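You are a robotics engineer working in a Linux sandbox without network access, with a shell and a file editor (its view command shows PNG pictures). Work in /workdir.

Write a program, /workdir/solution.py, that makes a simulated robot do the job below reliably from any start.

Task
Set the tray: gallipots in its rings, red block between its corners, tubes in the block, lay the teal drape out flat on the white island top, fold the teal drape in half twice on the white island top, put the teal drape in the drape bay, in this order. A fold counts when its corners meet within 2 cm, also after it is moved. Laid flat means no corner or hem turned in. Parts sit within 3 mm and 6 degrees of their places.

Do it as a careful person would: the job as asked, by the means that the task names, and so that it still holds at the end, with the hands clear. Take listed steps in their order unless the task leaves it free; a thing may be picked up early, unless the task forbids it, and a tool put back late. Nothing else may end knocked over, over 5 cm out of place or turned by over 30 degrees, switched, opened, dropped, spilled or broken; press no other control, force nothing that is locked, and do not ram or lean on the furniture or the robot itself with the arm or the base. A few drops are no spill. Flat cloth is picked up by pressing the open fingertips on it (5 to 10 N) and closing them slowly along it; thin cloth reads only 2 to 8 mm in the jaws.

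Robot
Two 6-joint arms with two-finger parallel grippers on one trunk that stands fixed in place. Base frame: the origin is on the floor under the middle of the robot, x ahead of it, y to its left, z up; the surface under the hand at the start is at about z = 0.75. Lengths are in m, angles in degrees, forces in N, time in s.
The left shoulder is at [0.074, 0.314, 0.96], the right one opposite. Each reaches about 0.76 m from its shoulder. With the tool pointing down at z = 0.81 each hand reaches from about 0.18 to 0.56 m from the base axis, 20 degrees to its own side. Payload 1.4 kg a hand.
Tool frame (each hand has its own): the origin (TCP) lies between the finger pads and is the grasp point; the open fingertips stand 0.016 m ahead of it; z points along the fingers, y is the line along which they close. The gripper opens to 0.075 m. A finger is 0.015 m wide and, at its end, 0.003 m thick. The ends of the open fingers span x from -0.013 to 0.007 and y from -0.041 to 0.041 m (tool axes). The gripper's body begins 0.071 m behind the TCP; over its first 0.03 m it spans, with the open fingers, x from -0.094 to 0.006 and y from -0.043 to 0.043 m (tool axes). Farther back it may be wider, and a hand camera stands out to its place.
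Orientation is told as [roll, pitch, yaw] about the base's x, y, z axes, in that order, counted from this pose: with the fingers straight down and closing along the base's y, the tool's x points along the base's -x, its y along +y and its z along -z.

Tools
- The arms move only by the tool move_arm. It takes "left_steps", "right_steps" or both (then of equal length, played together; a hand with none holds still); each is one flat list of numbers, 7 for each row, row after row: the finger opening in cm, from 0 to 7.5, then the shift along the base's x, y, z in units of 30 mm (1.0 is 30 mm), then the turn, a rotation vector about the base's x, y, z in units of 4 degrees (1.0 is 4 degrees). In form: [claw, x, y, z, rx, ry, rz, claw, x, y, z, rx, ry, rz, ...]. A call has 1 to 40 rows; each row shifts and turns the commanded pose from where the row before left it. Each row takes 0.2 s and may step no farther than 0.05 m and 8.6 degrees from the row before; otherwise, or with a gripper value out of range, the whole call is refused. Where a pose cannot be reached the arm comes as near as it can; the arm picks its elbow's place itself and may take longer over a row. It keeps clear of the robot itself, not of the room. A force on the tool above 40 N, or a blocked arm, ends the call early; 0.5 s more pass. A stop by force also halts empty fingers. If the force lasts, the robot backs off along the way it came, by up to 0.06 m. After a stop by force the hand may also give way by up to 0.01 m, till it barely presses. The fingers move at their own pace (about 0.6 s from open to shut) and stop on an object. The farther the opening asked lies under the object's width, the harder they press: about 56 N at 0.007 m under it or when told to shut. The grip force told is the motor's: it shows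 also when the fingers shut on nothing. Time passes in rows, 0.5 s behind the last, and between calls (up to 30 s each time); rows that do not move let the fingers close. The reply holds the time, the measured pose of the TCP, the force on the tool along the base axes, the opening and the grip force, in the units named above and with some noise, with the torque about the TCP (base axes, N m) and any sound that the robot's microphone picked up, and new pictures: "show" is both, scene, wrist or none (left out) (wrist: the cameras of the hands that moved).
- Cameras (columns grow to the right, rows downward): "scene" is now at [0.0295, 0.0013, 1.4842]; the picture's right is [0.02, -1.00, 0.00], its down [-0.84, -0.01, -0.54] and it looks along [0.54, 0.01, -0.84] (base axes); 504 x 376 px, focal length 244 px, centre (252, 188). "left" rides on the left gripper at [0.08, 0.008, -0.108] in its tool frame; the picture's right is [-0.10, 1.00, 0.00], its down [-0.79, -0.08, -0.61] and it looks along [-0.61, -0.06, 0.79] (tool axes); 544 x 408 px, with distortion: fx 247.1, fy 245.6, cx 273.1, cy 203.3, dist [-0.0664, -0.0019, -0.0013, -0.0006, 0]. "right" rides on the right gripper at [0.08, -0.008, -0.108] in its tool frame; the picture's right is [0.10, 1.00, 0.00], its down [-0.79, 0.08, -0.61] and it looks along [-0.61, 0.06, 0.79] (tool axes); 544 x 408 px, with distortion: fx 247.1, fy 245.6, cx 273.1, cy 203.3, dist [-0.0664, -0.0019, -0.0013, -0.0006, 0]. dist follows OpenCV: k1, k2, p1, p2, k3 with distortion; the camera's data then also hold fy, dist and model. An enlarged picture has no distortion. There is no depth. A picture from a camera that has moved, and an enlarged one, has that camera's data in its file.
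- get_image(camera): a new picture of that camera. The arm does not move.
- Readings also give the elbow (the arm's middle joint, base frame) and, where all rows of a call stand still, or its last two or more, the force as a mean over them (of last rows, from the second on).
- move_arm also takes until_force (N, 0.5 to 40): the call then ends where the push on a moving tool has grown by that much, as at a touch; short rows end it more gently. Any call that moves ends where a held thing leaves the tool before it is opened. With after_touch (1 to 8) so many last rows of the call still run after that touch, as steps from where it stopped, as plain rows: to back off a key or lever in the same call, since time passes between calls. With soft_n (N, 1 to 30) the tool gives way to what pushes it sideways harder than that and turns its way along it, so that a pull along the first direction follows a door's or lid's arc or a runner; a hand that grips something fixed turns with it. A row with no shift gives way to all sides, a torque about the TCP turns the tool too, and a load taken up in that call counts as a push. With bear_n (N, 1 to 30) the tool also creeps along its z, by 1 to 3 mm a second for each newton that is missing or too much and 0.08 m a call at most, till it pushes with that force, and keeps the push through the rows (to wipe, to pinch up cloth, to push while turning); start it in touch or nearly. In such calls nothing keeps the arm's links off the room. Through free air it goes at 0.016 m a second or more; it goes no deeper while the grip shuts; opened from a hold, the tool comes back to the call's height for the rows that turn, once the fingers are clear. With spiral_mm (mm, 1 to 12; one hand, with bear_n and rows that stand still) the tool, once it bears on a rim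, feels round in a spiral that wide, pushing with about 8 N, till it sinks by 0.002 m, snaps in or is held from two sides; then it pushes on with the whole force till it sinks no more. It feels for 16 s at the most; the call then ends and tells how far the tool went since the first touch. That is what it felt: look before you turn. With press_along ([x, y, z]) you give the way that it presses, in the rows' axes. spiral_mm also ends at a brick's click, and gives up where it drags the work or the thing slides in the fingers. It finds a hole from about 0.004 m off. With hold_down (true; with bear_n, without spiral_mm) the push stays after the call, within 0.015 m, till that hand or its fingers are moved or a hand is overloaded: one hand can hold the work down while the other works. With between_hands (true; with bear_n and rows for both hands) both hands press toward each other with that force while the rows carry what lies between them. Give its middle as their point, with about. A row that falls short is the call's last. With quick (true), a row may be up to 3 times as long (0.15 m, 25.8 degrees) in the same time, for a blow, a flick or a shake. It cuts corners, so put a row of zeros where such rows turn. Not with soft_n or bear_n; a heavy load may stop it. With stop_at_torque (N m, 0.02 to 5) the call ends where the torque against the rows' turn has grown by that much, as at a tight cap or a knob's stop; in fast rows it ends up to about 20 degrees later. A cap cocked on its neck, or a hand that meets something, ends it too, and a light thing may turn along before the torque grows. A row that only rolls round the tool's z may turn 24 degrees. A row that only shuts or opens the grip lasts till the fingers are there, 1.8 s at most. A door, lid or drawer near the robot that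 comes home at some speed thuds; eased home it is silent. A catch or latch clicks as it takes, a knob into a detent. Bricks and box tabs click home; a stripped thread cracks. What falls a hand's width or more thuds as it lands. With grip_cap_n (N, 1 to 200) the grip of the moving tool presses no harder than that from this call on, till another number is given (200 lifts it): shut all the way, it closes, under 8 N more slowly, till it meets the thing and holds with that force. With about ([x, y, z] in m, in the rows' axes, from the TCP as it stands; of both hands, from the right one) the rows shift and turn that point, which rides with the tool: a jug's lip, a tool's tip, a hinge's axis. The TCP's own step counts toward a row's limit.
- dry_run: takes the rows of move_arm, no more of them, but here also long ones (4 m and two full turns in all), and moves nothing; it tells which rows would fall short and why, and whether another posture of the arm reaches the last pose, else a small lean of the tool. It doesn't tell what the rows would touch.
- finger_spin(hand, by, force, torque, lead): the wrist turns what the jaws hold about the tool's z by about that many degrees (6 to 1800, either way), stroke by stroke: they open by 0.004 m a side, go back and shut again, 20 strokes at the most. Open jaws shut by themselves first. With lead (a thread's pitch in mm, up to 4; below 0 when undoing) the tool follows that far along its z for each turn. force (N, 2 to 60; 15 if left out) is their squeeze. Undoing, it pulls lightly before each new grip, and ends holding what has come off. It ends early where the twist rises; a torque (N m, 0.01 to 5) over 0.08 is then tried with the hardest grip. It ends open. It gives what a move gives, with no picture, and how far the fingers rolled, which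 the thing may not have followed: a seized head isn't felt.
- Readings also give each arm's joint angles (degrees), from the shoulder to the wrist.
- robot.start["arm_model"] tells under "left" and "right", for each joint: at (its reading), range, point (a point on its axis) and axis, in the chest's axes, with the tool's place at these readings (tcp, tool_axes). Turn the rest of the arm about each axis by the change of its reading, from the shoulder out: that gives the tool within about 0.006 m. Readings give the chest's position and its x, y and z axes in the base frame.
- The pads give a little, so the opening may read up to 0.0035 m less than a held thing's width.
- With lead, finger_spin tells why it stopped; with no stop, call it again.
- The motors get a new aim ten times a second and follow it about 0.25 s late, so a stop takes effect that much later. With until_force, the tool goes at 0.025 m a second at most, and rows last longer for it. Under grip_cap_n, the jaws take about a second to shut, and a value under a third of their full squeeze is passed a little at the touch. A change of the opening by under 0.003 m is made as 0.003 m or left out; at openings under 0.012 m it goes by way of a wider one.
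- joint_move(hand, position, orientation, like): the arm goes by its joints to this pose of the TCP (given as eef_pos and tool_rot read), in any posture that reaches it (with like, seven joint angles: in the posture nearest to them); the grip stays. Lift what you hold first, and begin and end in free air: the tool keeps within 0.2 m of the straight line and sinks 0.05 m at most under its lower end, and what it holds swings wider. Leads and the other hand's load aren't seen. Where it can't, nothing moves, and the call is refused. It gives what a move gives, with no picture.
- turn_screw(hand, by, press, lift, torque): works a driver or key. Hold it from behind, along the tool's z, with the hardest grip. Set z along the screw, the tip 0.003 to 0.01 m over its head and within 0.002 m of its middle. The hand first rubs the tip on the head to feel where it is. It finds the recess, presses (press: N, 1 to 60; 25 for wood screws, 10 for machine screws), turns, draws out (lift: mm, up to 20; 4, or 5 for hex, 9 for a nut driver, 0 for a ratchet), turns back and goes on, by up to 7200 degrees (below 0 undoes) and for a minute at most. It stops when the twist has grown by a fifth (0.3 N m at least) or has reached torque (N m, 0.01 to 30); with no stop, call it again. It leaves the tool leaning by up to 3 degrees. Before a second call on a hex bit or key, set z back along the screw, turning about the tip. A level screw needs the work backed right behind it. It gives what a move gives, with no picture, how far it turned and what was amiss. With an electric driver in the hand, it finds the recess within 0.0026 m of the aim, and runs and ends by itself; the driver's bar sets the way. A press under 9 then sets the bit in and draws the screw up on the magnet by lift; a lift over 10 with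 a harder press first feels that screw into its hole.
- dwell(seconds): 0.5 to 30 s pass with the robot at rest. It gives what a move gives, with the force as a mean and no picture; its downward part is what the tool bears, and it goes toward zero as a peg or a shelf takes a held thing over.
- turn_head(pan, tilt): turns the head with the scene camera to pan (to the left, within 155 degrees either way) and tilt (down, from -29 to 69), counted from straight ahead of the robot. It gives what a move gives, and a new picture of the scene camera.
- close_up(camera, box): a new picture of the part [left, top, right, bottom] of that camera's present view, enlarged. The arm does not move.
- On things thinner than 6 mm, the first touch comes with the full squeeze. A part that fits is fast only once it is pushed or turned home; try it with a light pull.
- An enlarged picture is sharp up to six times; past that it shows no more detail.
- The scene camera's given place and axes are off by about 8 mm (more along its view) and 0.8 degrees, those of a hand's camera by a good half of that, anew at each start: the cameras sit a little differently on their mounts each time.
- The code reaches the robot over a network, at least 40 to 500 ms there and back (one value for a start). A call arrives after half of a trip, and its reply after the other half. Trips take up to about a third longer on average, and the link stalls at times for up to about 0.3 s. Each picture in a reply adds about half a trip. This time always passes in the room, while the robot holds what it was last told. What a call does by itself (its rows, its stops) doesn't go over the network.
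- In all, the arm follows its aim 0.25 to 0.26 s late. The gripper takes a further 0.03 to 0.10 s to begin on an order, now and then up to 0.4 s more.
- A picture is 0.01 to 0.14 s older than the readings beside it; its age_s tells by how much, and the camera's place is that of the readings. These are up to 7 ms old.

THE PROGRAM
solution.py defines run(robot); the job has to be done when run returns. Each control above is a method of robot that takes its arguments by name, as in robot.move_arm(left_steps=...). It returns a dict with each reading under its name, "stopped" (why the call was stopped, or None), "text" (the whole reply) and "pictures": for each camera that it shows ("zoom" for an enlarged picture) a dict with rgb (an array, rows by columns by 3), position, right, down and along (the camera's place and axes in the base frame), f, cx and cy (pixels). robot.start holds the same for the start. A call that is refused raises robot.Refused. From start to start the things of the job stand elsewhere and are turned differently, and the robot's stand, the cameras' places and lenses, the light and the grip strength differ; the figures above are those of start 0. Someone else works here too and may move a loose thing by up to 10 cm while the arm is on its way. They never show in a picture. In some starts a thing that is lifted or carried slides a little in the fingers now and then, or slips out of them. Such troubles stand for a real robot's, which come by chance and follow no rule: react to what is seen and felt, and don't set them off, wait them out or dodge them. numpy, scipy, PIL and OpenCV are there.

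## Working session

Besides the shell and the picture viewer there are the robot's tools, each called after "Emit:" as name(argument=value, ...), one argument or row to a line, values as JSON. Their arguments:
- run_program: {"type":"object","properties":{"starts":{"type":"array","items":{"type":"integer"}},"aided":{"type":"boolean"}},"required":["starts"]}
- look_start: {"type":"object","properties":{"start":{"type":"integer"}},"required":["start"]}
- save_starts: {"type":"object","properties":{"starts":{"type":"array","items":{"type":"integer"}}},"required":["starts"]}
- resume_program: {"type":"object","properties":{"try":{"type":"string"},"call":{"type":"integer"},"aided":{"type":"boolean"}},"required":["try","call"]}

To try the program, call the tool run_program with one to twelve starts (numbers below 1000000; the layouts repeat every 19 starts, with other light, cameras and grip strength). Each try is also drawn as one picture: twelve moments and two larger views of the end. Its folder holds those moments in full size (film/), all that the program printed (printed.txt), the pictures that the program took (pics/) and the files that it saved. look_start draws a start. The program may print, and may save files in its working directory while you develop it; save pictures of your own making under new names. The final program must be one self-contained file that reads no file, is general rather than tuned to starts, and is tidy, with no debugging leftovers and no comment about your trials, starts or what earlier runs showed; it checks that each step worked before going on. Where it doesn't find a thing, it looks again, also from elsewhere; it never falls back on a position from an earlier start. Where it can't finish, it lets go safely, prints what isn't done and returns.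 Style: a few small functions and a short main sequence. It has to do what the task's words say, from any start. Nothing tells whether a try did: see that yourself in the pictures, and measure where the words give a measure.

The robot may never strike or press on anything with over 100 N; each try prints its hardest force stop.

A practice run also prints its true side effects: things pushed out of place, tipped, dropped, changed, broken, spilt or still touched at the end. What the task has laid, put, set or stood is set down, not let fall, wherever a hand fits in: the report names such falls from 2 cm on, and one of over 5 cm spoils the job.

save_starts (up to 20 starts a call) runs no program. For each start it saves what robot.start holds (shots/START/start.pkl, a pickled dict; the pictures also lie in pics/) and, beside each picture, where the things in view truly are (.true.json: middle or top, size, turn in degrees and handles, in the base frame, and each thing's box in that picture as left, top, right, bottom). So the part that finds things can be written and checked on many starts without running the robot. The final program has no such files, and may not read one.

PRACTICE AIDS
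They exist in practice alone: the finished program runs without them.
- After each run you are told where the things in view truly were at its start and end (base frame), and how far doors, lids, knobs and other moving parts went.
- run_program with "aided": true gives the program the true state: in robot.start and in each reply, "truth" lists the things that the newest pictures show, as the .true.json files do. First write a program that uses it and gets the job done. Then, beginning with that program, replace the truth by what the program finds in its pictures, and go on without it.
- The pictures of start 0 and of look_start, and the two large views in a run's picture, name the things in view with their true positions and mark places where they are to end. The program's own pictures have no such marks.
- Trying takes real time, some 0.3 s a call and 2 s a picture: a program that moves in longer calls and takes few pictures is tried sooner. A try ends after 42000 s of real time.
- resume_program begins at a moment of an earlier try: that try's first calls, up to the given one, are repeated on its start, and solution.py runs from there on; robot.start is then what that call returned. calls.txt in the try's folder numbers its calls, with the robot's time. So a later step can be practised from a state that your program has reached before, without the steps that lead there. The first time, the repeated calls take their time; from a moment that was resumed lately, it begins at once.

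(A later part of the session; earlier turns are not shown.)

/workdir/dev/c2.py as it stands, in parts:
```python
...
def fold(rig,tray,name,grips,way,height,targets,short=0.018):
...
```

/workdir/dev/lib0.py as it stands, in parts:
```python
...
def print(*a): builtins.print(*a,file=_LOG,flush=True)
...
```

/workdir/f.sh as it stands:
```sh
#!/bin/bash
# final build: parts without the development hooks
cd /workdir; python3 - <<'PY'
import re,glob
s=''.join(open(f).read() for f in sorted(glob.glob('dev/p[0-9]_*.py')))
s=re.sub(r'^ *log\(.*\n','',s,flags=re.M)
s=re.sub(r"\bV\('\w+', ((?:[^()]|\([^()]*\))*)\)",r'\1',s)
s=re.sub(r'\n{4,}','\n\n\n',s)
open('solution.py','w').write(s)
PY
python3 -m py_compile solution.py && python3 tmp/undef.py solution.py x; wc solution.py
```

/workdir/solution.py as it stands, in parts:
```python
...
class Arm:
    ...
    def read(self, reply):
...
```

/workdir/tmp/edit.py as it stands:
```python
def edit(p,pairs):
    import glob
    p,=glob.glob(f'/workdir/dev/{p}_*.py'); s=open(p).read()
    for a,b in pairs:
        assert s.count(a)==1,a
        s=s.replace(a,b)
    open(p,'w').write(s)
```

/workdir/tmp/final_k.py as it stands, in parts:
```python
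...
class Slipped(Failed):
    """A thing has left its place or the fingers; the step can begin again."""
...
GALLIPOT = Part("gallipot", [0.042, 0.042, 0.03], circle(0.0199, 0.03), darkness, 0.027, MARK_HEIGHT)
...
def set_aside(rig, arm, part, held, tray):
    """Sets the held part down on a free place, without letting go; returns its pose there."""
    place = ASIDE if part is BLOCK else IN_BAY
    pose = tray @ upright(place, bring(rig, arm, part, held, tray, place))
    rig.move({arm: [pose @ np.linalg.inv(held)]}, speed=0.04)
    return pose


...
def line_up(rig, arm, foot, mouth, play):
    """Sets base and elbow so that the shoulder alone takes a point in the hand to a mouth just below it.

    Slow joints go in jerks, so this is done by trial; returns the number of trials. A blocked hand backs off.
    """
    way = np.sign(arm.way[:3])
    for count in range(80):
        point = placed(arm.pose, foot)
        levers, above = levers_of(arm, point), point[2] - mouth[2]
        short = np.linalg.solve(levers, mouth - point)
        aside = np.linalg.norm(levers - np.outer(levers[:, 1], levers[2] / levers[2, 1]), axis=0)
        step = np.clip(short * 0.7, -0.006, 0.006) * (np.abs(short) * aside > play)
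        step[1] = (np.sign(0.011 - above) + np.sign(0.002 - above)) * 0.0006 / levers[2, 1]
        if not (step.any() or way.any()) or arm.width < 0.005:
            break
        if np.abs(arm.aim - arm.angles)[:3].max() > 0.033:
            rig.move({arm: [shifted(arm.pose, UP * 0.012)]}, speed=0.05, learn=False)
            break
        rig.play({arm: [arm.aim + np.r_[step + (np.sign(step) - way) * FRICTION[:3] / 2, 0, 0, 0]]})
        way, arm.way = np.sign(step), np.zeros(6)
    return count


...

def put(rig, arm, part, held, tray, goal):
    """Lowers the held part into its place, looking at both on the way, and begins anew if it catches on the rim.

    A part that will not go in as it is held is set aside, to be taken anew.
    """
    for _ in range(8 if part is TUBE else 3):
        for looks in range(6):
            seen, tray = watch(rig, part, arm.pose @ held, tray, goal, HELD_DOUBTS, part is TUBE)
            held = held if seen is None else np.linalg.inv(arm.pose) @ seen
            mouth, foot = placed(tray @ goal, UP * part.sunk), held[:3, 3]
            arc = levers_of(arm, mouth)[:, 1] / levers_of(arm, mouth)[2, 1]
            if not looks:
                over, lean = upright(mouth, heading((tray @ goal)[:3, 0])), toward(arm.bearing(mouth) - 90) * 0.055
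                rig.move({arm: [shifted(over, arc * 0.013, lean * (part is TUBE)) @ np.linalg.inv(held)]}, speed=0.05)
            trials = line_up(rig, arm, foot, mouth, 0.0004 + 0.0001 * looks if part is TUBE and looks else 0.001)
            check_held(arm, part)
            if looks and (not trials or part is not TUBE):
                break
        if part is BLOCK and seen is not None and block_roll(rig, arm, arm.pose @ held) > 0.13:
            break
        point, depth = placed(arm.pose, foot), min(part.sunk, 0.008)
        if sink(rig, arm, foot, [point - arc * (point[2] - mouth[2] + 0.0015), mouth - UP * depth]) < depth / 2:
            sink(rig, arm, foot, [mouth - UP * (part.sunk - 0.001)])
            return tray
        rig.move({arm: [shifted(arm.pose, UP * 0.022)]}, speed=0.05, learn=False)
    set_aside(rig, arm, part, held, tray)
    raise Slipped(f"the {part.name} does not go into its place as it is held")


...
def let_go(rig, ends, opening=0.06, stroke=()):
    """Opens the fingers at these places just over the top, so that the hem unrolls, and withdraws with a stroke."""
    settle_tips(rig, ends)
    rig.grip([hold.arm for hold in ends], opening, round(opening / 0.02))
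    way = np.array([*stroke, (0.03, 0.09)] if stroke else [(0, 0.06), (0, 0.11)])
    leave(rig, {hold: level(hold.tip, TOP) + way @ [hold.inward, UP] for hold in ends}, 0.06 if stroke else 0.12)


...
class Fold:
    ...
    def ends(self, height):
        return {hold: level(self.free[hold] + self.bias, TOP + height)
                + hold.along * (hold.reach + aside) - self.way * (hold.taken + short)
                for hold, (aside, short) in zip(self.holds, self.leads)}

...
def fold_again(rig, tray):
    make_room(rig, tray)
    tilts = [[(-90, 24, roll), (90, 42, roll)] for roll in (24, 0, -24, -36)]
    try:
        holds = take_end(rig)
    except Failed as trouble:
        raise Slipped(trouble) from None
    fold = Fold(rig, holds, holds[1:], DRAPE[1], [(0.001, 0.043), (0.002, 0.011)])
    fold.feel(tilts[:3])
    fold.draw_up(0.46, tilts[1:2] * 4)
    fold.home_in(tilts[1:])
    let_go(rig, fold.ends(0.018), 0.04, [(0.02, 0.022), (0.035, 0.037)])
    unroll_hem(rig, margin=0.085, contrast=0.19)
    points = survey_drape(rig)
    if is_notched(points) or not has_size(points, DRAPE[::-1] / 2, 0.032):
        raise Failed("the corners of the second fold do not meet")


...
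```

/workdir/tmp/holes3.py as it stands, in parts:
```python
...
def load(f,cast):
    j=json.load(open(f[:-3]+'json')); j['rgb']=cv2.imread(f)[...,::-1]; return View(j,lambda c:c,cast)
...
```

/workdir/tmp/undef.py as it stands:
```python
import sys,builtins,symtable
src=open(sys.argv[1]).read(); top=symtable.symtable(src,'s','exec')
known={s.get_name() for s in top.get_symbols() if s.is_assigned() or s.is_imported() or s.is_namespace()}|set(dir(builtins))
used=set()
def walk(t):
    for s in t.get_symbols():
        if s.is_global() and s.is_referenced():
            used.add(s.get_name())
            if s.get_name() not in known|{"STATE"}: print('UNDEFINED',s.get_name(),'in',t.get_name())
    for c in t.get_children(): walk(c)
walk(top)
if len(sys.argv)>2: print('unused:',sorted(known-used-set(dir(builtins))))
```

```bash
cd /workdir && sed -n '/^def watch/,/^def check_held/p' solution.py | head -32; sed -n '/^def set_aside/,/^def /p' solution.py; python3 - <<'E'
import glob,json
for run in (174,175,179,181,182):
  for d in sorted(glob.glob(f'/workdir/runs/{run}_start*')):
    P={int(f.split('/')[-1][:3]):f for f in glob.glob(d+'/pics/*.json')}
    hits=[n for n,f in sorted(P.items()) if f.endswith('left.json') and P.get(n-1,'').endswith('zoom.json') and abs(json.load(open(f))['position'][2]-json.load(open(P[n-1]))['position'][2])<0.001]
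    if hits: print(d[-3:],hits)
E
grep -n "held = held if seen is None" -B3 -A3 dev/p3_parts.py | cut -c1-170
```

```text
def watch(rig, part, pose, tray, goal, doubts, footless):
    """The poses of a part, or None, and of the tray, as the left hand sees them; both hands look at a tube."""
    points, views = np.vstack([around(placed(at, UP * 0.02), 0.055) for at in (pose, tray @ goal)]), []
    for arm in rig.arms if part is TUBE else [rig.left]:
        view = rig.zoom(points, arm)
        if part is TUBE:
            seen = sight_hole(view, tray, goal[:3, 3])
        else:
            whole = rig.look(arm)
            marks = sight_marks(whole, tray, 0.01)
            seen = whole.pose @ np.linalg.inv(marks[0]) if marks else tray
        tray = seen if arm is rig.left else tray
        view.pose = tray @ np.linalg.inv(seen) @ view.pose
        views.append(view)
    seen = fit_part(views, part, pose, doubts, footless)
    if seen is None and part is TUBE:
        seen = fit_part(views[1:], part, pose, doubts, footless)
    return seen, tray


def levers_of(arm, point):
    """How a point that rides with the hand moves as base, shoulder and elbow turn."""
    joints, axes, _ = arm.chain(arm.angles + arm.offsets)
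    return np.cross(axes, point - joints)[:3].T


def line_up(rig, arm, foot, mouth, play):
    """Sets base and elbow so that the shoulder alone takes a point in the hand to a mouth just below it.

    Slow joints go in jerks, so this is done by trial; returns the number of trials. A blocked hand backs off.
    """
    way = np.sign(arm.way[:3])
def set_aside(rig, arm, part, held, tray):
    """Sets the held part down on a free place, without letting go; returns its pose there."""
    place = ASIDE if part is BLOCK else IN_BAY
    pose = tray @ upright(place, bring(rig, arm, part, held, tray, place))
    rig.move({arm: [pose @ np.linalg.inv(held)]}, speed=0.04)
    return pose


def block_roll(rig, arm, pose):
256 [42, 48, 55, 73, 80, 94, 113, 123, 134]
257 [42, 56, 63, 81, 89, 100, 120, 126, 133]
258 [43, 57, 68, 77, 94, 100, 114, 134, 141, 148]
259 [42, 52, 63, 81, 88, 97, 116, 126, 133]
260 [41, 47, 59, 67, 85, 91, 103, 111, 128, 137, 144]
261 [42, 55, 68, 87, 94, 101, 120, 125, 132]
262 [43, 54, 61, 79, 86, 100, 120, 126, 135]
263 [42, 51, 61, 80, 91, 100, 110, 126, 144, 151, 161]
264 [41, 53, 69, 89, 96, 105, 124, 132, 141]
265 [47, 55, 65, 83, 89, 99, 121, 126, 131, 137, 142, 148, 156, 164, 170, 175, 184]
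266 [42, 59, 79, 88, 105, 113, 132, 140, 147]
267 [55, 67, 85, 93, 101, 121, 129, 136]
268 [43, 54, 64, 82, 94, 121, 129, 136]
269 [42, 52, 64, 83, 90, 105, 125, 133, 146]
270 [42, 50, 62, 82, 93, 103, 122, 127, 134]
271 [42, 52, 62, 89, 99, 121, 129, 136, 143]
272 [42, 52, 61, 69, 79, 89, 96, 111, 120, 132, 142, 146, 154, 158, 165]
273 [42, 49, 58, 76, 86, 98, 117, 128, 139]
274 [42, 51, 61, 80, 89, 99, 118, 126, 135]
275 [53, 60, 79, 91, 98, 118, 129, 140]
276 [51, 61, 68, 87, 96, 103, 123, 128, 135]
277 [42, 49, 83, 89, 102, 124, 130, 144]
278 [42, 49, 65, 83, 95, 106, 125, 130, 146]
279 [42, 51, 79, 88, 99, 107, 128, 139, 149]
280 [43, 52, 59, 94, 105, 116, 136, 144, 154]
281 [42, 50, 61, 79, 87, 99, 120, 129, 139]
282 [41, 47, 54, 74, 85, 93, 102, 112, 133, 144, 151]
283 [42, 51, 65, 82, 94, 108, 128, 136, 144]
284 [53, 64, 78, 96, 105, 115, 138, 154, 170]
285 [43, 52, 62, 80, 91, 98, 120, 149]
286 [44, 54, 66, 85, 93, 105, 124, 133, 146]
287 [43, 57, 73, 100, 109, 120, 140, 148, 161]
288 [42, 60, 79, 87, 94, 115, 126, 136]
289 [43, 49, 63, 92, 101, 108, 127, 134, 144]
290 [65, 77, 111, 118, 132, 149, 158, 166]
291 [43, 54, 63, 81, 92, 101, 120, 124, 138]
292 [41, 46, 53, 72, 81, 90, 100, 107, 126, 134, 142]
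293 [51, 58, 70, 88, 97, 108, 128, 133, 143]
294 [42, 49, 56, 74, 83, 93, 112, 122, 132]
295 [54, 65, 85, 97, 111, 119, 137, 145, 156]
296 [43, 50, 62, 70, 79, 106, 116, 123, 132, 143, 167, 177, 185]
297 [42, 50, 61, 79, 87, 116, 123, 136]
298 [43, 52, 64, 81, 87, 97, 105, 125, 181, 191, 200]
299 [43, 56, 88, 97, 104, 125, 142]
300 [42, 50, 57, 77, 82, 93, 112, 119, 132]
301 [42, 51, 70, 76, 83, 100, 107, 115, 125, 134, 144, 172, 178, 190, 208, 215, 223]
302 [51, 59, 74, 92, 101, 118, 142, 150]
303 [42, 52, 62, 81, 89, 98, 121, 126, 132, 140, 148, 160, 187, 200, 213, 220, 231]
304 [44, 55, 70, 90, 109, 117, 128, 135, 145, 177, 185, 199, 216, 229, 236, 244]
305 [42, 51, 60, 78, 87, 96, 115, 129, 145]
306 [45, 52, 63, 82, 93, 101, 108, 127, 135, 142, 163, 169, 179]
307 [45, 75, 108, 117, 124, 134]
308 [44, 62, 77, 97, 104, 113, 131, 140, 148]
309 [44, 51, 62, 80, 94, 105, 125, 141]
310 [52, 59, 77, 83, 103, 140, 147]
311 [43, 50, 60, 78, 85, 100, 130, 139, 159]
497-    for _ in range(8 if part is TUBE else 3):
498-        for looks in range(6):
499-            seen, tray = watch(rig, part, arm.pose @ held, tray, goal, HELD_DOUBTS, part is TUBE)
500:            held = held if seen is None else np.linalg.inv(arm.pose) @ seen
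501-            mouth, foot = placed(tray @ goal, UP * part.sunk), held[:3, 3]
502-            arc = levers_of(arm, mouth)[:, 1] / levers_of(arm, mouth)[2, 1]
503-            if not looks:
```

```bash
cd /workdir && sed -n '/^def fit_part/,/^def /p' dev/p3_parts.py | grep -n "log(\|return" | cut -c1-220; sed -n 497,512p dev/p3_parts.py | grep "log(" | cut -c1-200; sed -n '/^def watch/,/^def /p' dev/p3_parts.py | grep "log(" | cut -c1-200; grep -h "NOTE" runs/178_start*/log.txt | head -24 | cut -c1-140
```

```text
9:        return pose @ frame(UP * part.grip_at + change[:3], turn(change[3:])) @ frame(-UP * part.grip_at)
13:        return (edges[view] @ normals.T - (corners * normals).sum(1)).max(1) * pixel[view]
16:        return np.concatenate([scale * np.arctan(misses(view, change) / scale) / (pixel[view] + 0.0005)
22:            return None
27:    log(quality(spare))
28:    return moved(change) if min(spare) > 0 else None
        log('NOTE place', view.n, (gap(tray @ goal, seen @ goal) * 1000).round(1)[:3])
    log('NOTE part', QUALITY, None if seen is None else (gap(pose, seen) * ([1000] * 3 + [57.3] * 3)).round(1))
    log(check(part, tray, pose if seen is None else seen))
NOTE survey [2, 1, 2]
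NOTE see gallipot 25 [42] [348.4 415.9 757.1]
NOTE see gallipot 28 [57] [347.8 417.4 755.6]
NOTE see gallipot 30 [63] [347.1 417.3 754.3]
NOTE width 0.0407 lean 0.0 J3 110.0
NOTE place 34 [-0.9  0.7 -1. ]
NOTE part [33] [ 3.4  0.5 -2.7  0.2 -0.   0. ]
NOTE    true-est [ 1.5 -0.2 -2.9] tilt 1
NOTE creep 7 [ 6.9 -0.9  8.7]
NOTE place 44 [-0.5  0.6  0. ]
NOTE part [35] [ 2.   0.  -2.   0.3 -0.4 -0. ]
NOTE    true-est [0.4 0.3 0.2] tilt 1
NOTE creep 6 [ 3.4 -0.3  4.6]
NOTE sink [-1.8  0.3  0.8]
NOTE sink [ 1.2 -0.3 -0. ]
NOTE place 56 [-0.5  0.6  0.3]
NOTE part [42] [ 0.8  0.3  0.  -0.4 -1.6 -0.1]
NOTE    true-est [-0.2 -0.1  0.2] tilt 0
NOTE sits [ 0.6  0.1 -0.2 -0.5 -1.5 -0.1]
NOTE key set 0 59
NOTE survey [2, 1, 2]
NOTE see gallipot 63 [38] [261.3 426.2 751.8]
NOTE see gallipot 65 [58] [260.2 427.1 751.4]
NOTE see gallipot 67 [63] [257.4 425.6 753.6]
```

```bash
cd /workdir && python3 - <<'E'
import glob,re,collections
C=collections.Counter()
for f in sorted(glob.glob('runs/1[2-7][0-9]_start*/log.txt')):
    L=[l for l in open(f) if l.startswith('NOTE')]; part=None
    for i,l in enumerate(L):
        m=re.match(r'NOTE see (\w+)',l)
        if m: part=m.group(1)
        if l.startswith('NOTE part') and part=='gallipot' and any('creep' in x for x in L[i+1:i+3]):
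            t=re.search(r'tilt (\d+)',L[i+1]); t=int(t.group(1)) if t else -1
            C['None' in l, 'unknown' if t<0 else 'tilted' if t>12 else 'upright']+=1
            if 'None' in l and t<=12: print(f,l.strip(),L[i+1].strip())
print(C)
E
```

```text
runs/157_start181/log.txt NOTE part [31] None NOTE    true-est [ 7.1 -0.7 -0.8] tilt 1
runs/157_start181/log.txt NOTE part [-17] None NOTE    true-est [ 6.8 -0.3 -0.4] tilt 3
Counter({(False, 'upright'): 297, (False, 'unknown'): 104, (True, 'tilted'): 26, (False, 'tilted'): 9, (True, 'upright'): 2})
```

```bash
cd /workdir && python3 - <<'E'
import glob,re,collections
R=collections.OrderedDict()
for d in sorted(glob.glob('runs/1[0-8][0-9]_start*')):
    try: s=open(d+'/solution.py').read(); L=open(d+'/log.txt').read()
    except OSError: continue
    m=re.findall(r"leads2'?\]?[,=] ?(\[\([^\]]*\])",s); r=re.findall(r'NOTE (?:fold_again|fold_strip).*max (\d+)',L)
    if not m or 'key reach' not in L: continue
    lip='key lip' in L.split('key reach')[-1]
    R.setdefault(' '.join(dict.fromkeys(m)),[]).append((d[5:8],int(r[-1]) if r else None,lip))
for k,v in R.items():
    x=sorted(a[1] for a in v if a[1] is not None)
    print(v[0][0],v[-1][0],k[:150],'n',len(v),'lips',sum(a[2] for a in v),'med',x[len(x)//2] if x else None,'>20:',sum(a>20 for a in x))
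E
```

```text
147 152 [(0.006, 0.024), (-0.001, 0.013)] n 14 lips 0 med 12 >20: 1
156 161 [(0.003, 0.023), (0.002, 0.012)] n 45 lips 0 med 15 >20: 11
162 162 [(0.003, 0.026), (0.002, 0.014)] n 12 lips 0 med 15 >20: 1
164 164 [(0.001, 0.029), (0.002, 0.013)] n 12 lips 0 med 10 >20: 1
166 166 [(-0.001, 0.042), (0.004, 0.011)] [(-0.001,[0.042,0.054] n 11 lips 0 med 12 >20: 1
180 180 [(0.001, 0.043), (0.002, 0.011)] n 1 lips 0 med 8 >20: 0
```

```bash
cd /workdir && python3 - <<'E'
exec(open('tmp/edit.py').read())
edit('p3',[('''def put(rig, arm, part, held, tray, goal):
    """Lowers the held part into its place, looking at both on the way, and begins anew if it catches on the rim.

    A part that will not go in as it is held is set aside, to be taken anew.
    """
''','''def give_up_grip(rig, arm, part, held, tray):
    """Sets aside a part that will not go in as it is held, to be taken anew."""
    set_aside(rig, arm, part, held, tray)
    raise Slipped(f"the {part.name} does not go into its place as it is held")


def put(rig, arm, part, held, tray, goal):
    """Lowers the held part into its place, looking at both on the way, and begins anew if it catches on the rim."""
'''),
('''            held = held if seen is None else np.linalg.inv(arm.pose) @ seen
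            mouth''','''            if seen is None and part is GALLIPOT:
                give_up_grip(rig, arm, part, held, tray)
            held = held if seen is None else np.linalg.inv(arm.pose) @ seen
            mouth'''),
('''speed=0.05, learn=False)
    set_aside(rig, arm, part, held, tray)
    raise Slipped(f"the {part.name} does not go into its place as it is held")
''','''speed=0.05, learn=False)
    give_up_grip(rig, arm, part, held, tray)
''')])
edit('p5',[('''    let_go(rig, fold.ends(0.018), 0.04, [(0.02, 0.022), (0.035, 0.037)])
''','''    ends = fold.ends(0.018)
    ends[holds[0]] += fold.way * 0.012    # takes up slack, so that the left corner falls forwards
    let_go(rig, ends, 0.04, [(0.02, 0.022), (0.035, 0.037)])
''')])
E
./f.sh && diff tmp/final_k.py solution.py; cp solution.py tmp/final_l.py; awk 'length>120' solution.py | wc -l
```

```text
unused: ['run']
  2107  13071 104029 solution.py
1218,1219c1218,1221
< def put(rig, arm, part, held, tray, goal):
<     """Lowers the held part into its place, looking at both on the way, and begins anew if it catches on the rim.
---
> def give_up_grip(rig, arm, part, held, tray):
>     """Sets aside a part that will not go in as it is held, to be taken anew."""
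>     set_aside(rig, arm, part, held, tray)
>     raise Slipped(f"the {part.name} does not go into its place as it is held")
1221,1222c1223,1225
<     A part that will not go in as it is held is set aside, to be taken anew.
<     """
---
> 
> def put(rig, arm, part, held, tray, goal):
>     """Lowers the held part into its place, looking at both on the way, and begins anew if it catches on the rim."""
1225a1229,1230
>             if seen is None and part is GALLIPOT:
>                 give_up_grip(rig, arm, part, held, tray)
1243,1244c1248
<     set_aside(rig, arm, part, held, tray)
<     raise Slipped(f"the {part.name} does not go into its place as it is held")
---
>     give_up_grip(rig, arm, part, held, tray)
2028c2032,2034
<     let_go(rig, fold.ends(0.018), 0.04, [(0.02, 0.022), (0.035, 0.037)])
---
>     ends = fold.ends(0.018)
>     ends[holds[0]] += fold.way * 0.012    # takes up slack, so that the left corner falls forwards
>     let_go(rig, ends, 0.04, [(0.02, 0.022), (0.035, 0.037)])
0
```

Emit:
run_program(
  starts=[312,313,314,315,316,317,318,319,320,321],
)

```text
start 312: the program ran to its end; ended at 705 s after 404 calls; force stops 0; side effects: none; picture: runs/183_start312/film.png
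truly, at the start (base frame, m): steel gallipot middle [0.248, 0.361, 0.765], turned -91.0 degrees; steel gallipot middle [0.371, 0.371, 0.765], turned -70.0 degrees; red tube block middle [0.494, 0.393, 0.764], turned -120.0 degrees; flushing tube middle [0.58, 0.377, 0.794], turned -67.0 degrees; flushing tube middle [0.621, 0.395, 0.794], turned -67.0 degrees; teal drape middle [0.418, -0.247, 0.756], its own corners [[0.322, -0.099, 0.751], [0.283, -0.45, 0.751], [0.492, -0.375, 0.751], [0.533, -0.041, 0.751]], 48% lying open; white island top top [0.475, -0.165, 0.75], turned -90.0 degrees; drape bay top [0.486, 0.18, 0.754], turned -90.0 degrees; transfer tray middle [0.428, 0.18, 0.76], turned -90.0 degrees; island labels drawer middle [0.36, 0.115, 0.617], slid to 0.0 (shut 0.0, open 0.361)
truly, at the end (base frame, m): steel gallipot middle [0.3, 0.198, 0.769], turned -108.0 degrees; steel gallipot middle [0.299, 0.268, 0.769], turned -82.0 degrees; red tube block middle [0.3, 0.106, 0.768], turned -91.0 degrees; flushing tube middle [0.3, 0.09, 0.799], turned -125.0 degrees; flushing tube middle [0.3, 0.121, 0.799], turned -126.0 degrees; teal drape middle [0.479, 0.186, 0.76], its own corners [[0.564, 0.084, 0.757], [0.563, 0.082, 0.758], [0.554, 0.08, 0.76], [0.562, 0.087, 0.755]], 25% lying open; white island top top [0.475, -0.165, 0.75], turned -90.0 degrees; drape bay top [0.486, 0.18, 0.754], turned -90.0 degrees; island denuding drawer middle [0.36, -0.495, 0.617], slid to 0.0 (shut 0.0, open 0.361); yellow carry incubator lid middle [0.329, -0.905, 0.913], turned to -0.0 degrees (shut 0.0, open 95.0); yellow carry incubator middle [0.34, -0.905, 0.838], turned 90.0 degrees
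truly, parts that move: island labels drawer slides from 0 (shut) to 361 (open) mm: 0 at the start, 0 to 0 on the way, 0 at the end; island denuding drawer slides from 0 (shut) to 361 (open) mm: 0 at the start, 0 to 0 on the way, 0 at the end; yellow carry incubator lid turns from 0 (shut) to 95 (open) degrees: -0 at the start, -0 to -0 on the way, -0 at the end; island tissue drawer slides from 0 (shut) to 361 (open) mm: 0 at the start, 0 to 0 on the way, 0 at the end; island blocks drawer slides from 0 (shut) to 361 (open) mm: 0 at the start, 0 to 0 on the way, 0 at the end; island fourth cable flap turns from 0 (shut) to 95 (open) degrees: -0 at the start, -0 to -0 on the way, -0 at the end; island third cable flap turns from 0 (shut) to 95 (open) degrees: -0 at the start, -0 to -0 on the way, -0 at the end

start 313: the program ran to its end; ended at 679 s after 408 calls; force stops 0; side effects: none; picture: runs/183_start313/film.png
truly, at the start (base frame, m): steel gallipot middle [0.295, 0.306, 0.765], turned -78.0 degrees; steel gallipot middle [0.361, 0.283, 0.765], turned -91.0 degrees; red tube block middle [0.435, 0.279, 0.764], turned -99.0 degrees; flushing tube middle [0.529, 0.255, 0.794], turned -75.0 degrees; flushing tube middle [0.571, 0.266, 0.794], turned -75.0 degrees; teal drape middle [0.462, -0.344, 0.756], its own corners [[0.314, -0.248, 0.751], [0.423, -0.584, 0.751], [0.583, -0.43, 0.751], [0.482, -0.108, 0.751]], 48% lying open; white island top top [0.475, -0.265, 0.75], turned -90.0 degrees; drape bay top [0.486, 0.08, 0.754], turned -90.0 degrees; transfer tray middle [0.428, 0.08, 0.76], turned -90.0 degrees; island labels drawer middle [0.36, 0.015, 0.617], slid to 0.0 (shut 0.0, open 0.361); white tube stand middle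 [0.55, 0.261, 0.763], turned -75.0 degrees
truly, at the end (base frame, m): steel gallipot middle [0.299, 0.168, 0.769], turned -79.0 degrees; steel gallipot middle [0.299, 0.099, 0.769], turned -88.0 degrees; red tube block middle [0.299, 0.005, 0.768], turned -91.0 degrees; flushing tube middle [0.299, -0.011, 0.799], turned -122.0 degrees; flushing tube middle [0.3, 0.021, 0.799], turned -122.0 degrees; teal drape middle [0.469, 0.094, 0.762], its own corners [[0.546, -0.011, 0.757], [0.55, -0.006, 0.757], [0.543, -0.018, 0.759], [0.543, -0.015, 0.755]], 23% lying open; white island top top [0.475, -0.265, 0.75], turned -90.0 degrees; drape bay top [0.486, 0.08, 0.754], turned -90.0 degrees; island denuding drawer middle [0.36, -0.595, 0.617], slid to 0.0 (shut 0.0, open 0.361)
truly, parts that move: island labels drawer slides from 0 (shut) to 361 (open) mm: 0 at the start, 0 to 0 on the way, 0 at the end; island denuding drawer slides from 0 (shut) to 361 (open) mm: 0 at the start, 0 to 0 on the way, 0 at the end; island tissue drawer slides from 0 (shut) to 361 (open) mm: 0 at the start, 0 to 0 on the way, 0 at the end; island third cable flap turns from 0 (shut) to 95 (open) degrees: -0 at the start, -0 to -0 on the way, -0 at the end; island blocks drawer slides from 0 (shut) to 361 (open) mm: 0 at the start, 0 to 0 on the way, 0 at the end; island fourth cable flap turns from 0 (shut) to 95 (open) degrees: -0 at the start, -0 to -0 on the way, -0 at the end

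start 314: the program ran to its end; ended at 756 s after 409 calls; force stops 0; side effects: none; picture: runs/183_start314/film.png
truly, at the start (base frame, m): steel gallipot middle [0.323, 0.312, 0.765], turned 144.0 degrees; steel gallipot middle [0.421, 0.3, 0.765], turned -82.0 degrees; red tube block middle [0.497, 0.337, 0.764], turned -100.0 degrees; flushing tube middle [0.571, 0.342, 0.794], turned -99.0 degrees; flushing tube middle [0.615, 0.335, 0.794], turned -99.0 degrees; teal drape middle [0.485, -0.261, 0.756], its own corners [[0.338, -0.164, 0.751], [0.444, -0.501, 0.751], [0.605, -0.347, 0.751], [0.507, -0.026, 0.751]], 47% lying open; white island top top [0.525, -0.215, 0.75], turned -90.0 degrees; drape bay top [0.536, 0.13, 0.754], turned -90.0 degrees; transfer tray middle [0.478, 0.13, 0.76], turned -90.0 degrees; island labels drawer middle [0.41, 0.065, 0.617], slid to 0.0 (shut 0.0, open 0.361)
truly, at the end (base frame, m): steel gallipot middle [0.35, 0.149, 0.769], turned 139.0 degrees; steel gallipot middle [0.35, 0.218, 0.77], turned -105.0 degrees; red tube block middle [0.351, 0.056, 0.768], turned -90.0 degrees; flushing tube middle [0.35, 0.041, 0.799], turned -152.0 degrees; flushing tube middle [0.351, 0.073, 0.799], turned -153.0 degrees; teal drape middle [0.538, 0.146, 0.761], its own corners [[0.621, 0.037, 0.758], [0.63, 0.055, 0.757], [0.617, 0.054, 0.761], [0.619, 0.04, 0.755]], 25% lying open; white island top top [0.525, -0.215, 0.75], turned -90.0 degrees; drape bay top [0.536, 0.13, 0.754], turned -90.0 degrees; island denuding drawer middle [0.41, -0.545, 0.617], slid to 0.0 (shut 0.0, open 0.361)
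truly, parts that move: island labels drawer slides from 0 (shut) to 361 (open) mm: 0 at the start, 0 to 0 on the way, 0 at the end; island denuding drawer slides from 0 (shut) to 361 (open) mm: 0 at the start, 0 to 0 on the way, 0 at the end; island tissue drawer slides from 0 (shut) to 361 (open) mm: 0 at the start, 0 to 0 on the way, 0 at the end; island blocks drawer slides from 0 (shut) to 361 (open) mm: 0 at the start, 0 to 0 on the way, 0 at the end; island third cable flap turns from 0 (shut) to 95 (open) degrees: -0 at the start, -0 to -0 on the way, -0 at the end; island fourth cable flap turns from 0 (shut) to 95 (open) degrees: -0 at the start, -0 to -0 on the way, -0 at the end

start 315: the program ran to its end; ended at 625 s after 401 calls; force stops 0; side effects: none; picture: runs/183_start315/film.png
truly, at the start (base frame, m): steel gallipot middle [0.26, 0.421, 0.765], turned 161.0 degrees; steel gallipot middle [0.35, 0.411, 0.765], turned -94.0 degrees; red tube block middle [0.465, 0.419, 0.764], turned 109.0 degrees; flushing tube middle [0.581, 0.422, 0.794], turned -111.0 degrees; flushing tube middle [0.623, 0.407, 0.794], turned -111.0 degrees; teal drape middle [0.469, -0.171, 0.756], its own corners [[0.376, -0.021, 0.751], [0.332, -0.371, 0.751], [0.543, -0.3, 0.751], [0.587, 0.035, 0.751]], 47% lying open; white island top top [0.475, -0.115, 0.75], turned -90.0 degrees; drape bay top [0.486, 0.23, 0.754], turned -90.0 degrees; transfer tray middle [0.428, 0.23, 0.76], turned -90.0 degrees; white tube stand middle [0.602, 0.414, 0.763], turned -111.0 degrees; island labels drawer middle [0.36, 0.165, 0.617], slid to 0.0 (shut 0.0, open 0.361)
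truly, at the end (base frame, m): steel gallipot middle [0.3, 0.318, 0.769], turned 132.0 degrees; steel gallipot middle [0.3, 0.248, 0.769], turned -114.0 degrees; red tube block middle [0.301, 0.156, 0.768], turned 90.0 degrees; flushing tube middle [0.301, 0.14, 0.799], turned -173.0 degrees; flushing tube middle [0.301, 0.172, 0.799], turned -171.0 degrees; teal drape middle [0.479, 0.229, 0.76], its own corners [[0.548, 0.119, 0.755], [0.562, 0.125, 0.755], [0.551, 0.123, 0.76], [0.552, 0.125, 0.755]], 25% lying open; white island top top [0.475, -0.115, 0.75], turned -90.0 degrees; drape bay top [0.486, 0.23, 0.754], turned -90.0 degrees; yellow carry incubator lid middle [0.329, -0.855, 0.913], turned to -0.0 degrees (shut 0.0, open 95.0); island denuding drawer middle [0.36, -0.445, 0.617], slid to 0.0 (shut 0.0, open 0.361); yellow carry incubator middle [0.34, -0.855, 0.838], turned 90.0 degrees; yellow carry incubator power switch middle [0.472, -0.793, 0.807], turned to -11.0 degrees (shut -11.0, open 11.0); yellow carry incubator latch middle [0.447, -0.855, 0.933], turned to 0.0 degrees (shut 0.0, open 90.0); transfer tray middle [0.428, 0.23, 0.76], turned -90.0 degrees
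truly, parts that move: island labels drawer slides from 0 (shut) to 361 (open) mm: 0 at the start, 0 to 0 on the way, 0 at the end; island denuding drawer slides from 0 (shut) to 361 (open) mm: 0 at the start, 0 to 0 on the way, 0 at the end; yellow carry incubator lid turns from 0 (shut) to 95 (open) degrees: -0 at the start, -0 to -0 on the way, -0 at the end; yellow carry incubator latch turns from 0 (shut) to 90 (open) degrees: 0 at the start, 0 to 0 on the way, 0 at the end; island tissue drawer slides from 0 (shut) to 361 (open) mm: 0 at the start, 0 to 0 on the way, 0 at the end; island fourth cable flap turns from 0 (shut) to 95 (open) degrees: -0 at the start, -0 to -0 on the way, -0 at the end; island blocks drawer slides from 0 (shut) to 361 (open) mm: 0 at the start, 0 to 0 on the way, 0 at the end; island third cable flap turns from 0 (shut) to 95 (open) degrees: -0 at the start, -0 to -0 on the way, -0 at the end

start 316: the program ran to its end; ended at 732 s after 394 calls; force stops 0; side effects: none; picture: runs/183_start316/film.png
truly, at the start (base frame, m): steel gallipot middle [0.283, 0.428, 0.765], turned 62.0 degrees; steel gallipot middle [0.395, 0.436, 0.765], turned -93.0 degrees; red tube block middle [0.462, 0.448, 0.764], turned -90.0 degrees; flushing tube middle [0.583, 0.406, 0.794], turned -89.0 degrees; flushing tube middle [0.627, 0.407, 0.794], turned -89.0 degrees; teal drape middle [0.436, -0.18, 0.756], its own corners [[0.328, -0.041, 0.751], [0.319, -0.394, 0.751], [0.522, -0.301, 0.751], [0.532, 0.036, 0.751]], 48% lying open; white island top top [0.475, -0.115, 0.75], turned -90.0 degrees; drape bay top [0.486, 0.23, 0.754], turned -90.0 degrees; transfer tray middle [0.428, 0.23, 0.76], turned -90.0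 degrees; white tube stand middle [0.605, 0.406, 0.763], turned -89.0 degrees; island labels drawer middle [0.36, 0.165, 0.617], slid to 0.0 (shut 0.0, open 0.361)
truly, at the end (base frame, m): steel gallipot middle [0.3, 0.247, 0.769], turned 31.0 degrees; steel gallipot middle [0.3, 0.318, 0.769], turned -115.0 degrees; red tube block middle [0.3, 0.156, 0.768], turned -90.0 degrees; flushing tube middle [0.3, 0.14, 0.799], turned -151.0 degrees; flushing tube middle [0.299, 0.172, 0.799], turned -147.0 degrees; teal drape middle [0.481, 0.233, 0.76], its own corners [[0.555, 0.125, 0.756], [0.564, 0.13, 0.756], [0.555, 0.127, 0.76], [0.557, 0.128, 0.755]], 25% lying open; white island top top [0.475, -0.115, 0.75], turned -90.0 degrees; drape bay top [0.486, 0.23, 0.754], turned -90.0 degrees; yellow carry incubator lid middle [0.329, -0.855, 0.913], turned to -0.0 degrees (shut 0.0, open 95.0); yellow carry incubator middle [0.34, -0.855, 0.838], turned 90.0 degrees; island denuding drawer middle [0.36, -0.445, 0.617], slid to 0.0 (shut 0.0, open 0.361); transfer tray middle [0.428, 0.23, 0.76], turned -90.0 degrees; yellow carry incubator power switch middle [0.472, -0.793, 0.807], turned to -11.0 degrees (shut -11.0, open 11.0); yellow carry incubator latch middle [0.447, -0.855, 0.933], turned to 0.0 degrees (shut 0.0, open 90.0)
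truly, parts that move: island labels drawer slides from 0 (shut) to 361 (open) mm: 0 at the start, 0 to 0 on the way, 0 at the end; island denuding drawer slides from 0 (shut) to 361 (open) mm: 0 at the start, 0 to 0 on the way, 0 at the end; yellow carry incubator lid turns from 0 (shut) to 95 (open) degrees: -0 at the start, -0 to -0 on the way, -0 at the end; yellow carry incubator latch turns from 0 (shut) to 90 (open) degrees: 0 at the start, 0 to 0 on the way, 0 at the end; island tissue drawer slides from 0 (shut) to 361 (open) mm: 0 at the start, 0 to 0 on the way, 0 at the end; island fourth cable flap turns from 0 (shut) to 95 (open) degrees: -0 at the start, -0 to -0 on the way, -0 at the end; island blocks drawer slides from 0 (shut) to 361 (open) mm: 0 at the start, 0 to 0 on the way, 0 at the end; island third cable flap turns from 0 (shut) to 95 (open) degrees: -0 at the start, -0 to -0 on the way, -0 at the end

start 317: the program ran to its end; ended at 643 s after 443 calls; force stops 0; side effects: none; picture: runs/183_start317/film.png
truly, at the start (base frame, m): steel gallipot middle [0.247, 0.454, 0.765], turned 100.0 degrees; steel gallipot middle [0.361, 0.408, 0.765], turned -108.0 degrees; red tube block middle [0.432, 0.428, 0.764], turned -86.0 degrees; flushing tube middle [0.516, 0.416, 0.794], turned -62.0 degrees; flushing tube middle [0.555, 0.437, 0.794], turned -62.0 degrees; teal drape middle [0.36, -0.146, 0.756], its own corners [[0.237, -0.018, 0.751], [0.267, -0.37, 0.751], [0.458, -0.257, 0.751], [0.432, 0.08, 0.751]], 47% lying open; white island top top [0.475, -0.115, 0.75], turned -90.0 degrees; drape bay top [0.486, 0.23, 0.754], turned -90.0 degrees; transfer tray middle [0.428, 0.23, 0.76], turned -90.0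 degrees; white tube stand middle [0.535, 0.427, 0.763], turned -62.0 degrees; island labels drawer middle [0.36, 0.165, 0.617], slid to 0.0 (shut 0.0, open 0.361)
truly, at the end (base frame, m): steel gallipot middle [0.301, 0.319, 0.769], turned 62.0 degrees; steel gallipot middle [0.299, 0.249, 0.769], turned -127.0 degrees; red tube block middle [0.299, 0.156, 0.768], turned -90.0 degrees; flushing tube middle [0.3, 0.14, 0.799], turned -124.0 degrees; flushing tube middle [0.299, 0.172, 0.799], turned -127.0 degrees; teal drape middle [0.491, 0.234, 0.76], its own corners [[0.583, 0.145, 0.756], [0.598, 0.149, 0.755], [0.59, 0.145, 0.76], [0.575, 0.143, 0.755]], 26% lying open; white island top top [0.475, -0.115, 0.75], turned -90.0 degrees; drape bay top [0.486, 0.23, 0.754], turned -90.0 degrees; yellow carry incubator lid middle [0.329, -0.855, 0.913], turned to -0.0 degrees (shut 0.0, open 95.0); island denuding drawer middle [0.36, -0.445, 0.617], slid to 0.0 (shut 0.0, open 0.361); yellow carry incubator middle [0.34, -0.855, 0.838], turned 90.0 degrees; yellow carry incubator power switch middle [0.472, -0.793, 0.807], turned to -11.0 degrees (shut -11.0, open 11.0); yellow carry incubator latch middle [0.447, -0.855, 0.933], turned to 0.0 degrees (shut 0.0, open 90.0); white tube stand middle [0.534, 0.426, 0.763], turned -62.0 degrees; transfer tray middle [0.428, 0.23, 0.76], turned -90.0 degrees
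truly, parts that move: island labels drawer slides from 0 (shut) to 361 (open) mm: 0 at the start, 0 to 0 on the way, 0 at the end; yellow carry incubator lid turns from 0 (shut) to 95 (open) degrees: -0 at the start, -0 to -0 on the way, -0 at the end; island denuding drawer slides from 0 (shut) to 361 (open) mm: 0 at the start, 0 to 0 on the way, 0 at the end; yellow carry incubator latch turns from 0 (shut) to 90 (open) degrees: 0 at the start, 0 to 0 on the way, 0 at the end; island tissue drawer slides from 0 (shut) to 361 (open) mm: 0 at the start, 0 to 0 on the way, 0 at the end; island blocks drawer slides from 0 (shut) to 361 (open) mm: 0 at the start, 0 to 0 on the way, 0 at the end; island fourth cable flap turns from 0 (shut) to 95 (open) degrees: -0 at the start, -0 to -0 on the way, -0 at the end; island third cable flap turns from 0 (shut) to 95 (open) degrees: -0 at the start, -0 to -0 on the way, -0 at the end

start 318: the program ran to its end; ended at 705 s after 417 calls; force stops 0; side effects: none; picture: runs/183_start318/film.png
truly, at the start (base frame, m): steel gallipot middle [0.297, 0.261, 0.765], turned -72.0 degrees; steel gallipot middle [0.381, 0.255, 0.765], turned 105.0 degrees; red tube block middle [0.491, 0.275, 0.764], turned -83.0 degrees; flushing tube middle [0.564, 0.294, 0.794], turned -93.0 degrees; flushing tube middle [0.608, 0.292, 0.794], turned -93.0 degrees; teal drape middle [0.379, -0.332, 0.756], its own corners [[0.26, -0.202, 0.751], [0.279, -0.554, 0.751], [0.473, -0.445, 0.751], [0.458, -0.109, 0.751]], 47% lying open; white island top top [0.475, -0.265, 0.75], turned -90.0 degrees; drape bay top [0.486, 0.08, 0.754], turned -90.0 degrees; transfer tray middle [0.428, 0.08, 0.76], turned -90.0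 degrees; island labels drawer middle [0.36, 0.015, 0.617], slid to 0.0 (shut 0.0, open 0.361); white tube stand middle [0.586, 0.293, 0.763], turned -93.0 degrees
truly, at the end (base frame, m): steel gallipot middle [0.3, 0.168, 0.77], turned -75.0 degrees; steel gallipot middle [0.299, 0.098, 0.769], turned 112.0 degrees; red tube block middle [0.3, 0.005, 0.768], turned -90.0 degrees; flushing tube middle [0.3, -0.011, 0.799], turned -144.0 degrees; flushing tube middle [0.3, 0.02, 0.799], turned -147.0 degrees; teal drape middle [0.473, 0.087, 0.76], its own corners [[0.554, -0.02, 0.757], [0.556, -0.013, 0.758], [0.541, -0.021, 0.76], [0.551, -0.022, 0.755]], 25% lying open; white island top top [0.475, -0.265, 0.75], turned -90.0 degrees; drape bay top [0.486, 0.08, 0.754], turned -90.0 degrees; island denuding drawer middle [0.36, -0.595, 0.617], slid to 0.0 (shut 0.0, open 0.361)
truly, parts that move: island labels drawer slides from 0 (shut) to 361 (open) mm: 0 at the start, 0 to 0 on the way, 0 at the end; island denuding drawer slides from 0 (shut) to 361 (open) mm: 0 at the start, 0 to 0 on the way, 0 at the end; island tissue drawer slides from 0 (shut) to 361 (open) mm: 0 at the start, 0 to 0 on the way, 0 at the end; island blocks drawer slides from 0 (shut) to 361 (open) mm: 0 at the start, 0 to 0 on the way, 0 at the end; island fourth cable flap turns from 0 (shut) to 95 (open) degrees: -0 at the start, -0 to -0 on the way, -0 at the end; island third cable flap turns from 0 (shut) to 95 (open) degrees: -0 at the start, -0 to -0 on the way, -0 at the end

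start 319: the program ran to its end; ended at 831 s after 433 calls; force stops 0; side effects: none; picture: runs/183_start319/film.png
truly, at the start (base frame, m): steel gallipot middle [0.284, 0.257, 0.765], turned -91.0 degrees; steel gallipot middle [0.36, 0.287, 0.765], turned 32.0 degrees; red tube block middle [0.437, 0.266, 0.764], turned -104.0 degrees; flushing tube middle [0.498, 0.283, 0.794], turned -99.0 degrees; flushing tube middle [0.542, 0.276, 0.794], turned -99.0 degrees; teal drape middle [0.414, -0.339, 0.756], its own corners [[0.265, -0.245, 0.751], [0.379, -0.579, 0.751], [0.537, -0.422, 0.751], [0.43, -0.102, 0.751]], 48% lying open; white island top top [0.475, -0.265, 0.75], turned -90.0 degrees; drape bay top [0.486, 0.08, 0.754], turned -90.0 degrees; transfer tray middle [0.428, 0.08, 0.76], turned -90.0 degrees; island labels drawer middle [0.36, 0.015, 0.617], slid to 0.0 (shut 0.0, open 0.361); white tube stand middle [0.52, 0.279, 0.763], turned -99.0 degrees
truly, at the end (base frame, m): steel gallipot middle [0.3, 0.098, 0.769], turned -80.0 degrees; steel gallipot middle [0.299, 0.168, 0.769], turned 36.0 degrees; red tube block middle [0.3, 0.004, 0.768], turned -90.0 degrees; flushing tube middle [0.298, -0.014, 0.799], turned -146.0 degrees; flushing tube middle [0.3, 0.02, 0.799], turned -144.0 degrees; teal drape middle [0.568, -0.229, 0.757], its own corners [[0.736, -0.338, 0.764], [0.392, -0.257, 0.762], [0.391, -0.3, 0.751], [0.744, -0.336, 0.751]], 47% lying open; white island top top [0.475, -0.265, 0.75], turned -90.0 degrees; drape bay top [0.486, 0.08, 0.754], turned -90.0 degrees; island denuding drawer middle [0.36, -0.595, 0.617], slid to 0.0 (shut 0.0, open 0.361)
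truly, parts that move: island labels drawer slides from 0 (shut) to 361 (open) mm: 0 at the start, 0 to 0 on the way, 0 at the end; island denuding drawer slides from 0 (shut) to 361 (open) mm: 0 at the start, 0 to 0 on the way, 0 at the end; island tissue drawer slides from 0 (shut) to 361 (open) mm: 0 at the start, 0 to 0 on the way, 0 at the end; island blocks drawer slides from 0 (shut) to 361 (open) mm: 0 at the start, 0 to 0 on the way, 0 at the end; island third cable flap turns from 0 (shut) to 95 (open) degrees: -0 at the start, -0 to -0 on the way, -0 at the end; island fourth cable flap turns from 0 (shut) to 95 (open) degrees: -0 at the start, -0 to -0 on the way, -0 at the end
Stopped because a place is out of the right arm's reach. Not done: fold it in half again, put the drape in its bay.

start 320: the program ran to its end; ended at 634 s after 377 calls; force stops 0; side effects: none; picture: runs/183_start320/film.png
truly, at the start (base frame, m): steel gallipot middle [0.262, 0.363, 0.765], turned -61.0 degrees; steel gallipot middle [0.371, 0.385, 0.765], turned -90.0 degrees; red tube block middle [0.444, 0.384, 0.764], turned -98.0 degrees; flushing tube middle [0.533, 0.353, 0.794], turned -83.0 degrees; flushing tube middle [0.577, 0.358, 0.794], turned -83.0 degrees; teal drape middle [0.407, -0.274, 0.756], its own corners [[0.333, -0.114, 0.751], [0.246, -0.456, 0.751], [0.464, -0.411, 0.751], [0.549, -0.084, 0.751]], 48% lying open; white island top top [0.475, -0.165, 0.75], turned -90.0 degrees; drape bay top [0.486, 0.18, 0.754], turned -90.0 degrees; transfer tray middle [0.428, 0.18, 0.76], turned -90.0 degrees; island labels drawer middle [0.36, 0.115, 0.617], slid to 0.0 (shut 0.0, open 0.361); white tube stand middle [0.555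, 0.356, 0.763], turned -83.0 degrees
truly, at the end (base frame, m): steel gallipot middle [0.3, 0.197, 0.769], turned -77.0 degrees; steel gallipot middle [0.3, 0.268, 0.769], turned -105.0 degrees; red tube block middle [0.299, 0.106, 0.768], turned -89.0 degrees; flushing tube middle [0.299, 0.09, 0.799], turned -140.0 degrees; flushing tube middle [0.299, 0.122, 0.799], turned -140.0 degrees; teal drape middle [0.378, -0.17, 0.758], its own corners [[0.45, -0.272, 0.768], [0.463, -0.258, 0.753], [0.467, -0.257, 0.754], [0.445, -0.279, 0.751]], 26% lying open; white island top top [0.475, -0.165, 0.75], turned -90.0 degrees; drape bay top [0.486, 0.18, 0.754], turned -90.0 degrees; island denuding drawer middle [0.36, -0.495, 0.617], slid to 0.0 (shut 0.0, open 0.361); yellow carry incubator lid middle [0.329, -0.905, 0.913], turned to -0.0 degrees (shut 0.0, open 95.0); yellow carry incubator middle [0.34, -0.905, 0.838], turned 90.0 degrees
truly, parts that move: island labels drawer slides from 0 (shut) to 361 (open) mm: 0 at the start, 0 to 0 on the way, 0 at the end; island denuding drawer slides from 0 (shut) to 361 (open) mm: 0 at the start, 0 to 0 on the way, 0 at the end; yellow carry incubator lid turns from 0 (shut) to 95 (open) degrees: -0 at the start, -0 to -0 on the way, -0 at the end; island tissue drawer slides from 0 (shut) to 361 (open) mm: 0 at the start, 0 to 0 on the way, 0 at the end; island fourth cable flap turns from 0 (shut) to 95 (open) degrees: -0 at the start, -0 to -0 on the way, -0 at the end; island blocks drawer slides from 0 (shut) to 361 (open) mm: 0 at the start, 0 to 0 on the way, 0 at the end; island third cable flap turns from 0 (shut) to 95 (open) degrees: -0 at the start, -0 to -0 on the way, -0 at the end; yellow carry incubator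 power switch turns from -11 (shut) to 11 (open) degrees: -11 at the start, -11 to -11 on the way, -11 at the end
Stopped because the corners of the second fold do not meet. Not done: fold it in half again, put the drape in its bay.

start 321: the program ran to its end; ended at 748 s after 432 calls; force stops 0; side effects: none; picture: runs/183_start321/film.png
truly, at the start (base frame, m): steel gallipot middle [0.27, 0.384, 0.765], turned -102.0 degrees; steel gallipot middle [0.338, 0.396, 0.765], turned 77.0 degrees; red tube block middle [0.433, 0.363, 0.764], turned -89.0 degrees; flushing tube middle [0.504, 0.361, 0.794], turned -74.0 degrees; flushing tube middle [0.546, 0.373, 0.794], turned -74.0 degrees; teal drape middle [0.376, -0.252, 0.756], its own corners [[0.3, -0.092, 0.751], [0.216, -0.435, 0.751], [0.434, -0.387, 0.751], [0.516, -0.061, 0.751]], 48% lying open; white island top top [0.475, -0.165, 0.75], turned -90.0 degrees; drape bay top [0.486, 0.18, 0.754], turned -90.0 degrees; transfer tray middle [0.428, 0.18, 0.76], turned -90.0 degrees; island labels drawer middle [0.36, 0.115, 0.617], slid to 0.0 (shut 0.0, open 0.361); white tube stand middle [0.525, 0.367, 0.763], turned -74.0 degrees
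truly, at the end (base frame, m): steel gallipot middle [0.3, 0.198, 0.769], turned -124.0 degrees; steel gallipot middle [0.299, 0.268, 0.769], turned 57.0 degrees; red tube block middle [0.299, 0.106, 0.768], turned -90.0 degrees; flushing tube middle [0.3, 0.091, 0.799], turned -128.0 degrees; flushing tube middle [0.299, 0.122, 0.799], turned -132.0 degrees; teal drape middle [0.48, 0.185, 0.76], its own corners [[0.558, 0.082, 0.757], [0.563, 0.081, 0.758], [0.555, 0.078, 0.761], [0.558, 0.081, 0.755]], 25% lying open; white island top top [0.475, -0.165, 0.75], turned -90.0 degrees; drape bay top [0.486, 0.18, 0.754], turned -90.0 degrees; island denuding drawer middle [0.36, -0.495, 0.617], slid to 0.0 (shut 0.0, open 0.361); yellow carry incubator lid middle [0.329, -0.905, 0.913], turned to -0.0 degrees (shut 0.0, open 95.0); white tube stand middle [0.522, 0.366, 0.763], turned -74.0 degrees; yellow carry incubator middle [0.34, -0.905, 0.838], turned 90.0 degrees
truly, parts that move: island labels drawer slides from 0 (shut) to 361 (open) mm: 0 at the start, 0 to 0 on the way, 0 at the end; island denuding drawer slides from 0 (shut) to 361 (open) mm: 0 at the start, 0 to 0 on the way, 0 at the end; yellow carry incubator lid turns from 0 (shut) to 95 (open) degrees: -0 at the start, -0 to -0 on the way, -0 at the end; island tissue drawer slides from 0 (shut) to 361 (open) mm: 0 at the start, 0 to 0 on the way, 0 at the end; island blocks drawer slides from 0 (shut) to 361 (open) mm: 0 at the start, 0 to 0 on the way, 0 at the end; island fourth cable flap turns from 0 (shut) to 95 (open) degrees: -0 at the start, -0 to -0 on the way, -0 at the end; island third cable flap turns from 0 (shut) to 95 (open) degrees: -0 at the start, -0 to -0 on the way, -0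 at the end
```

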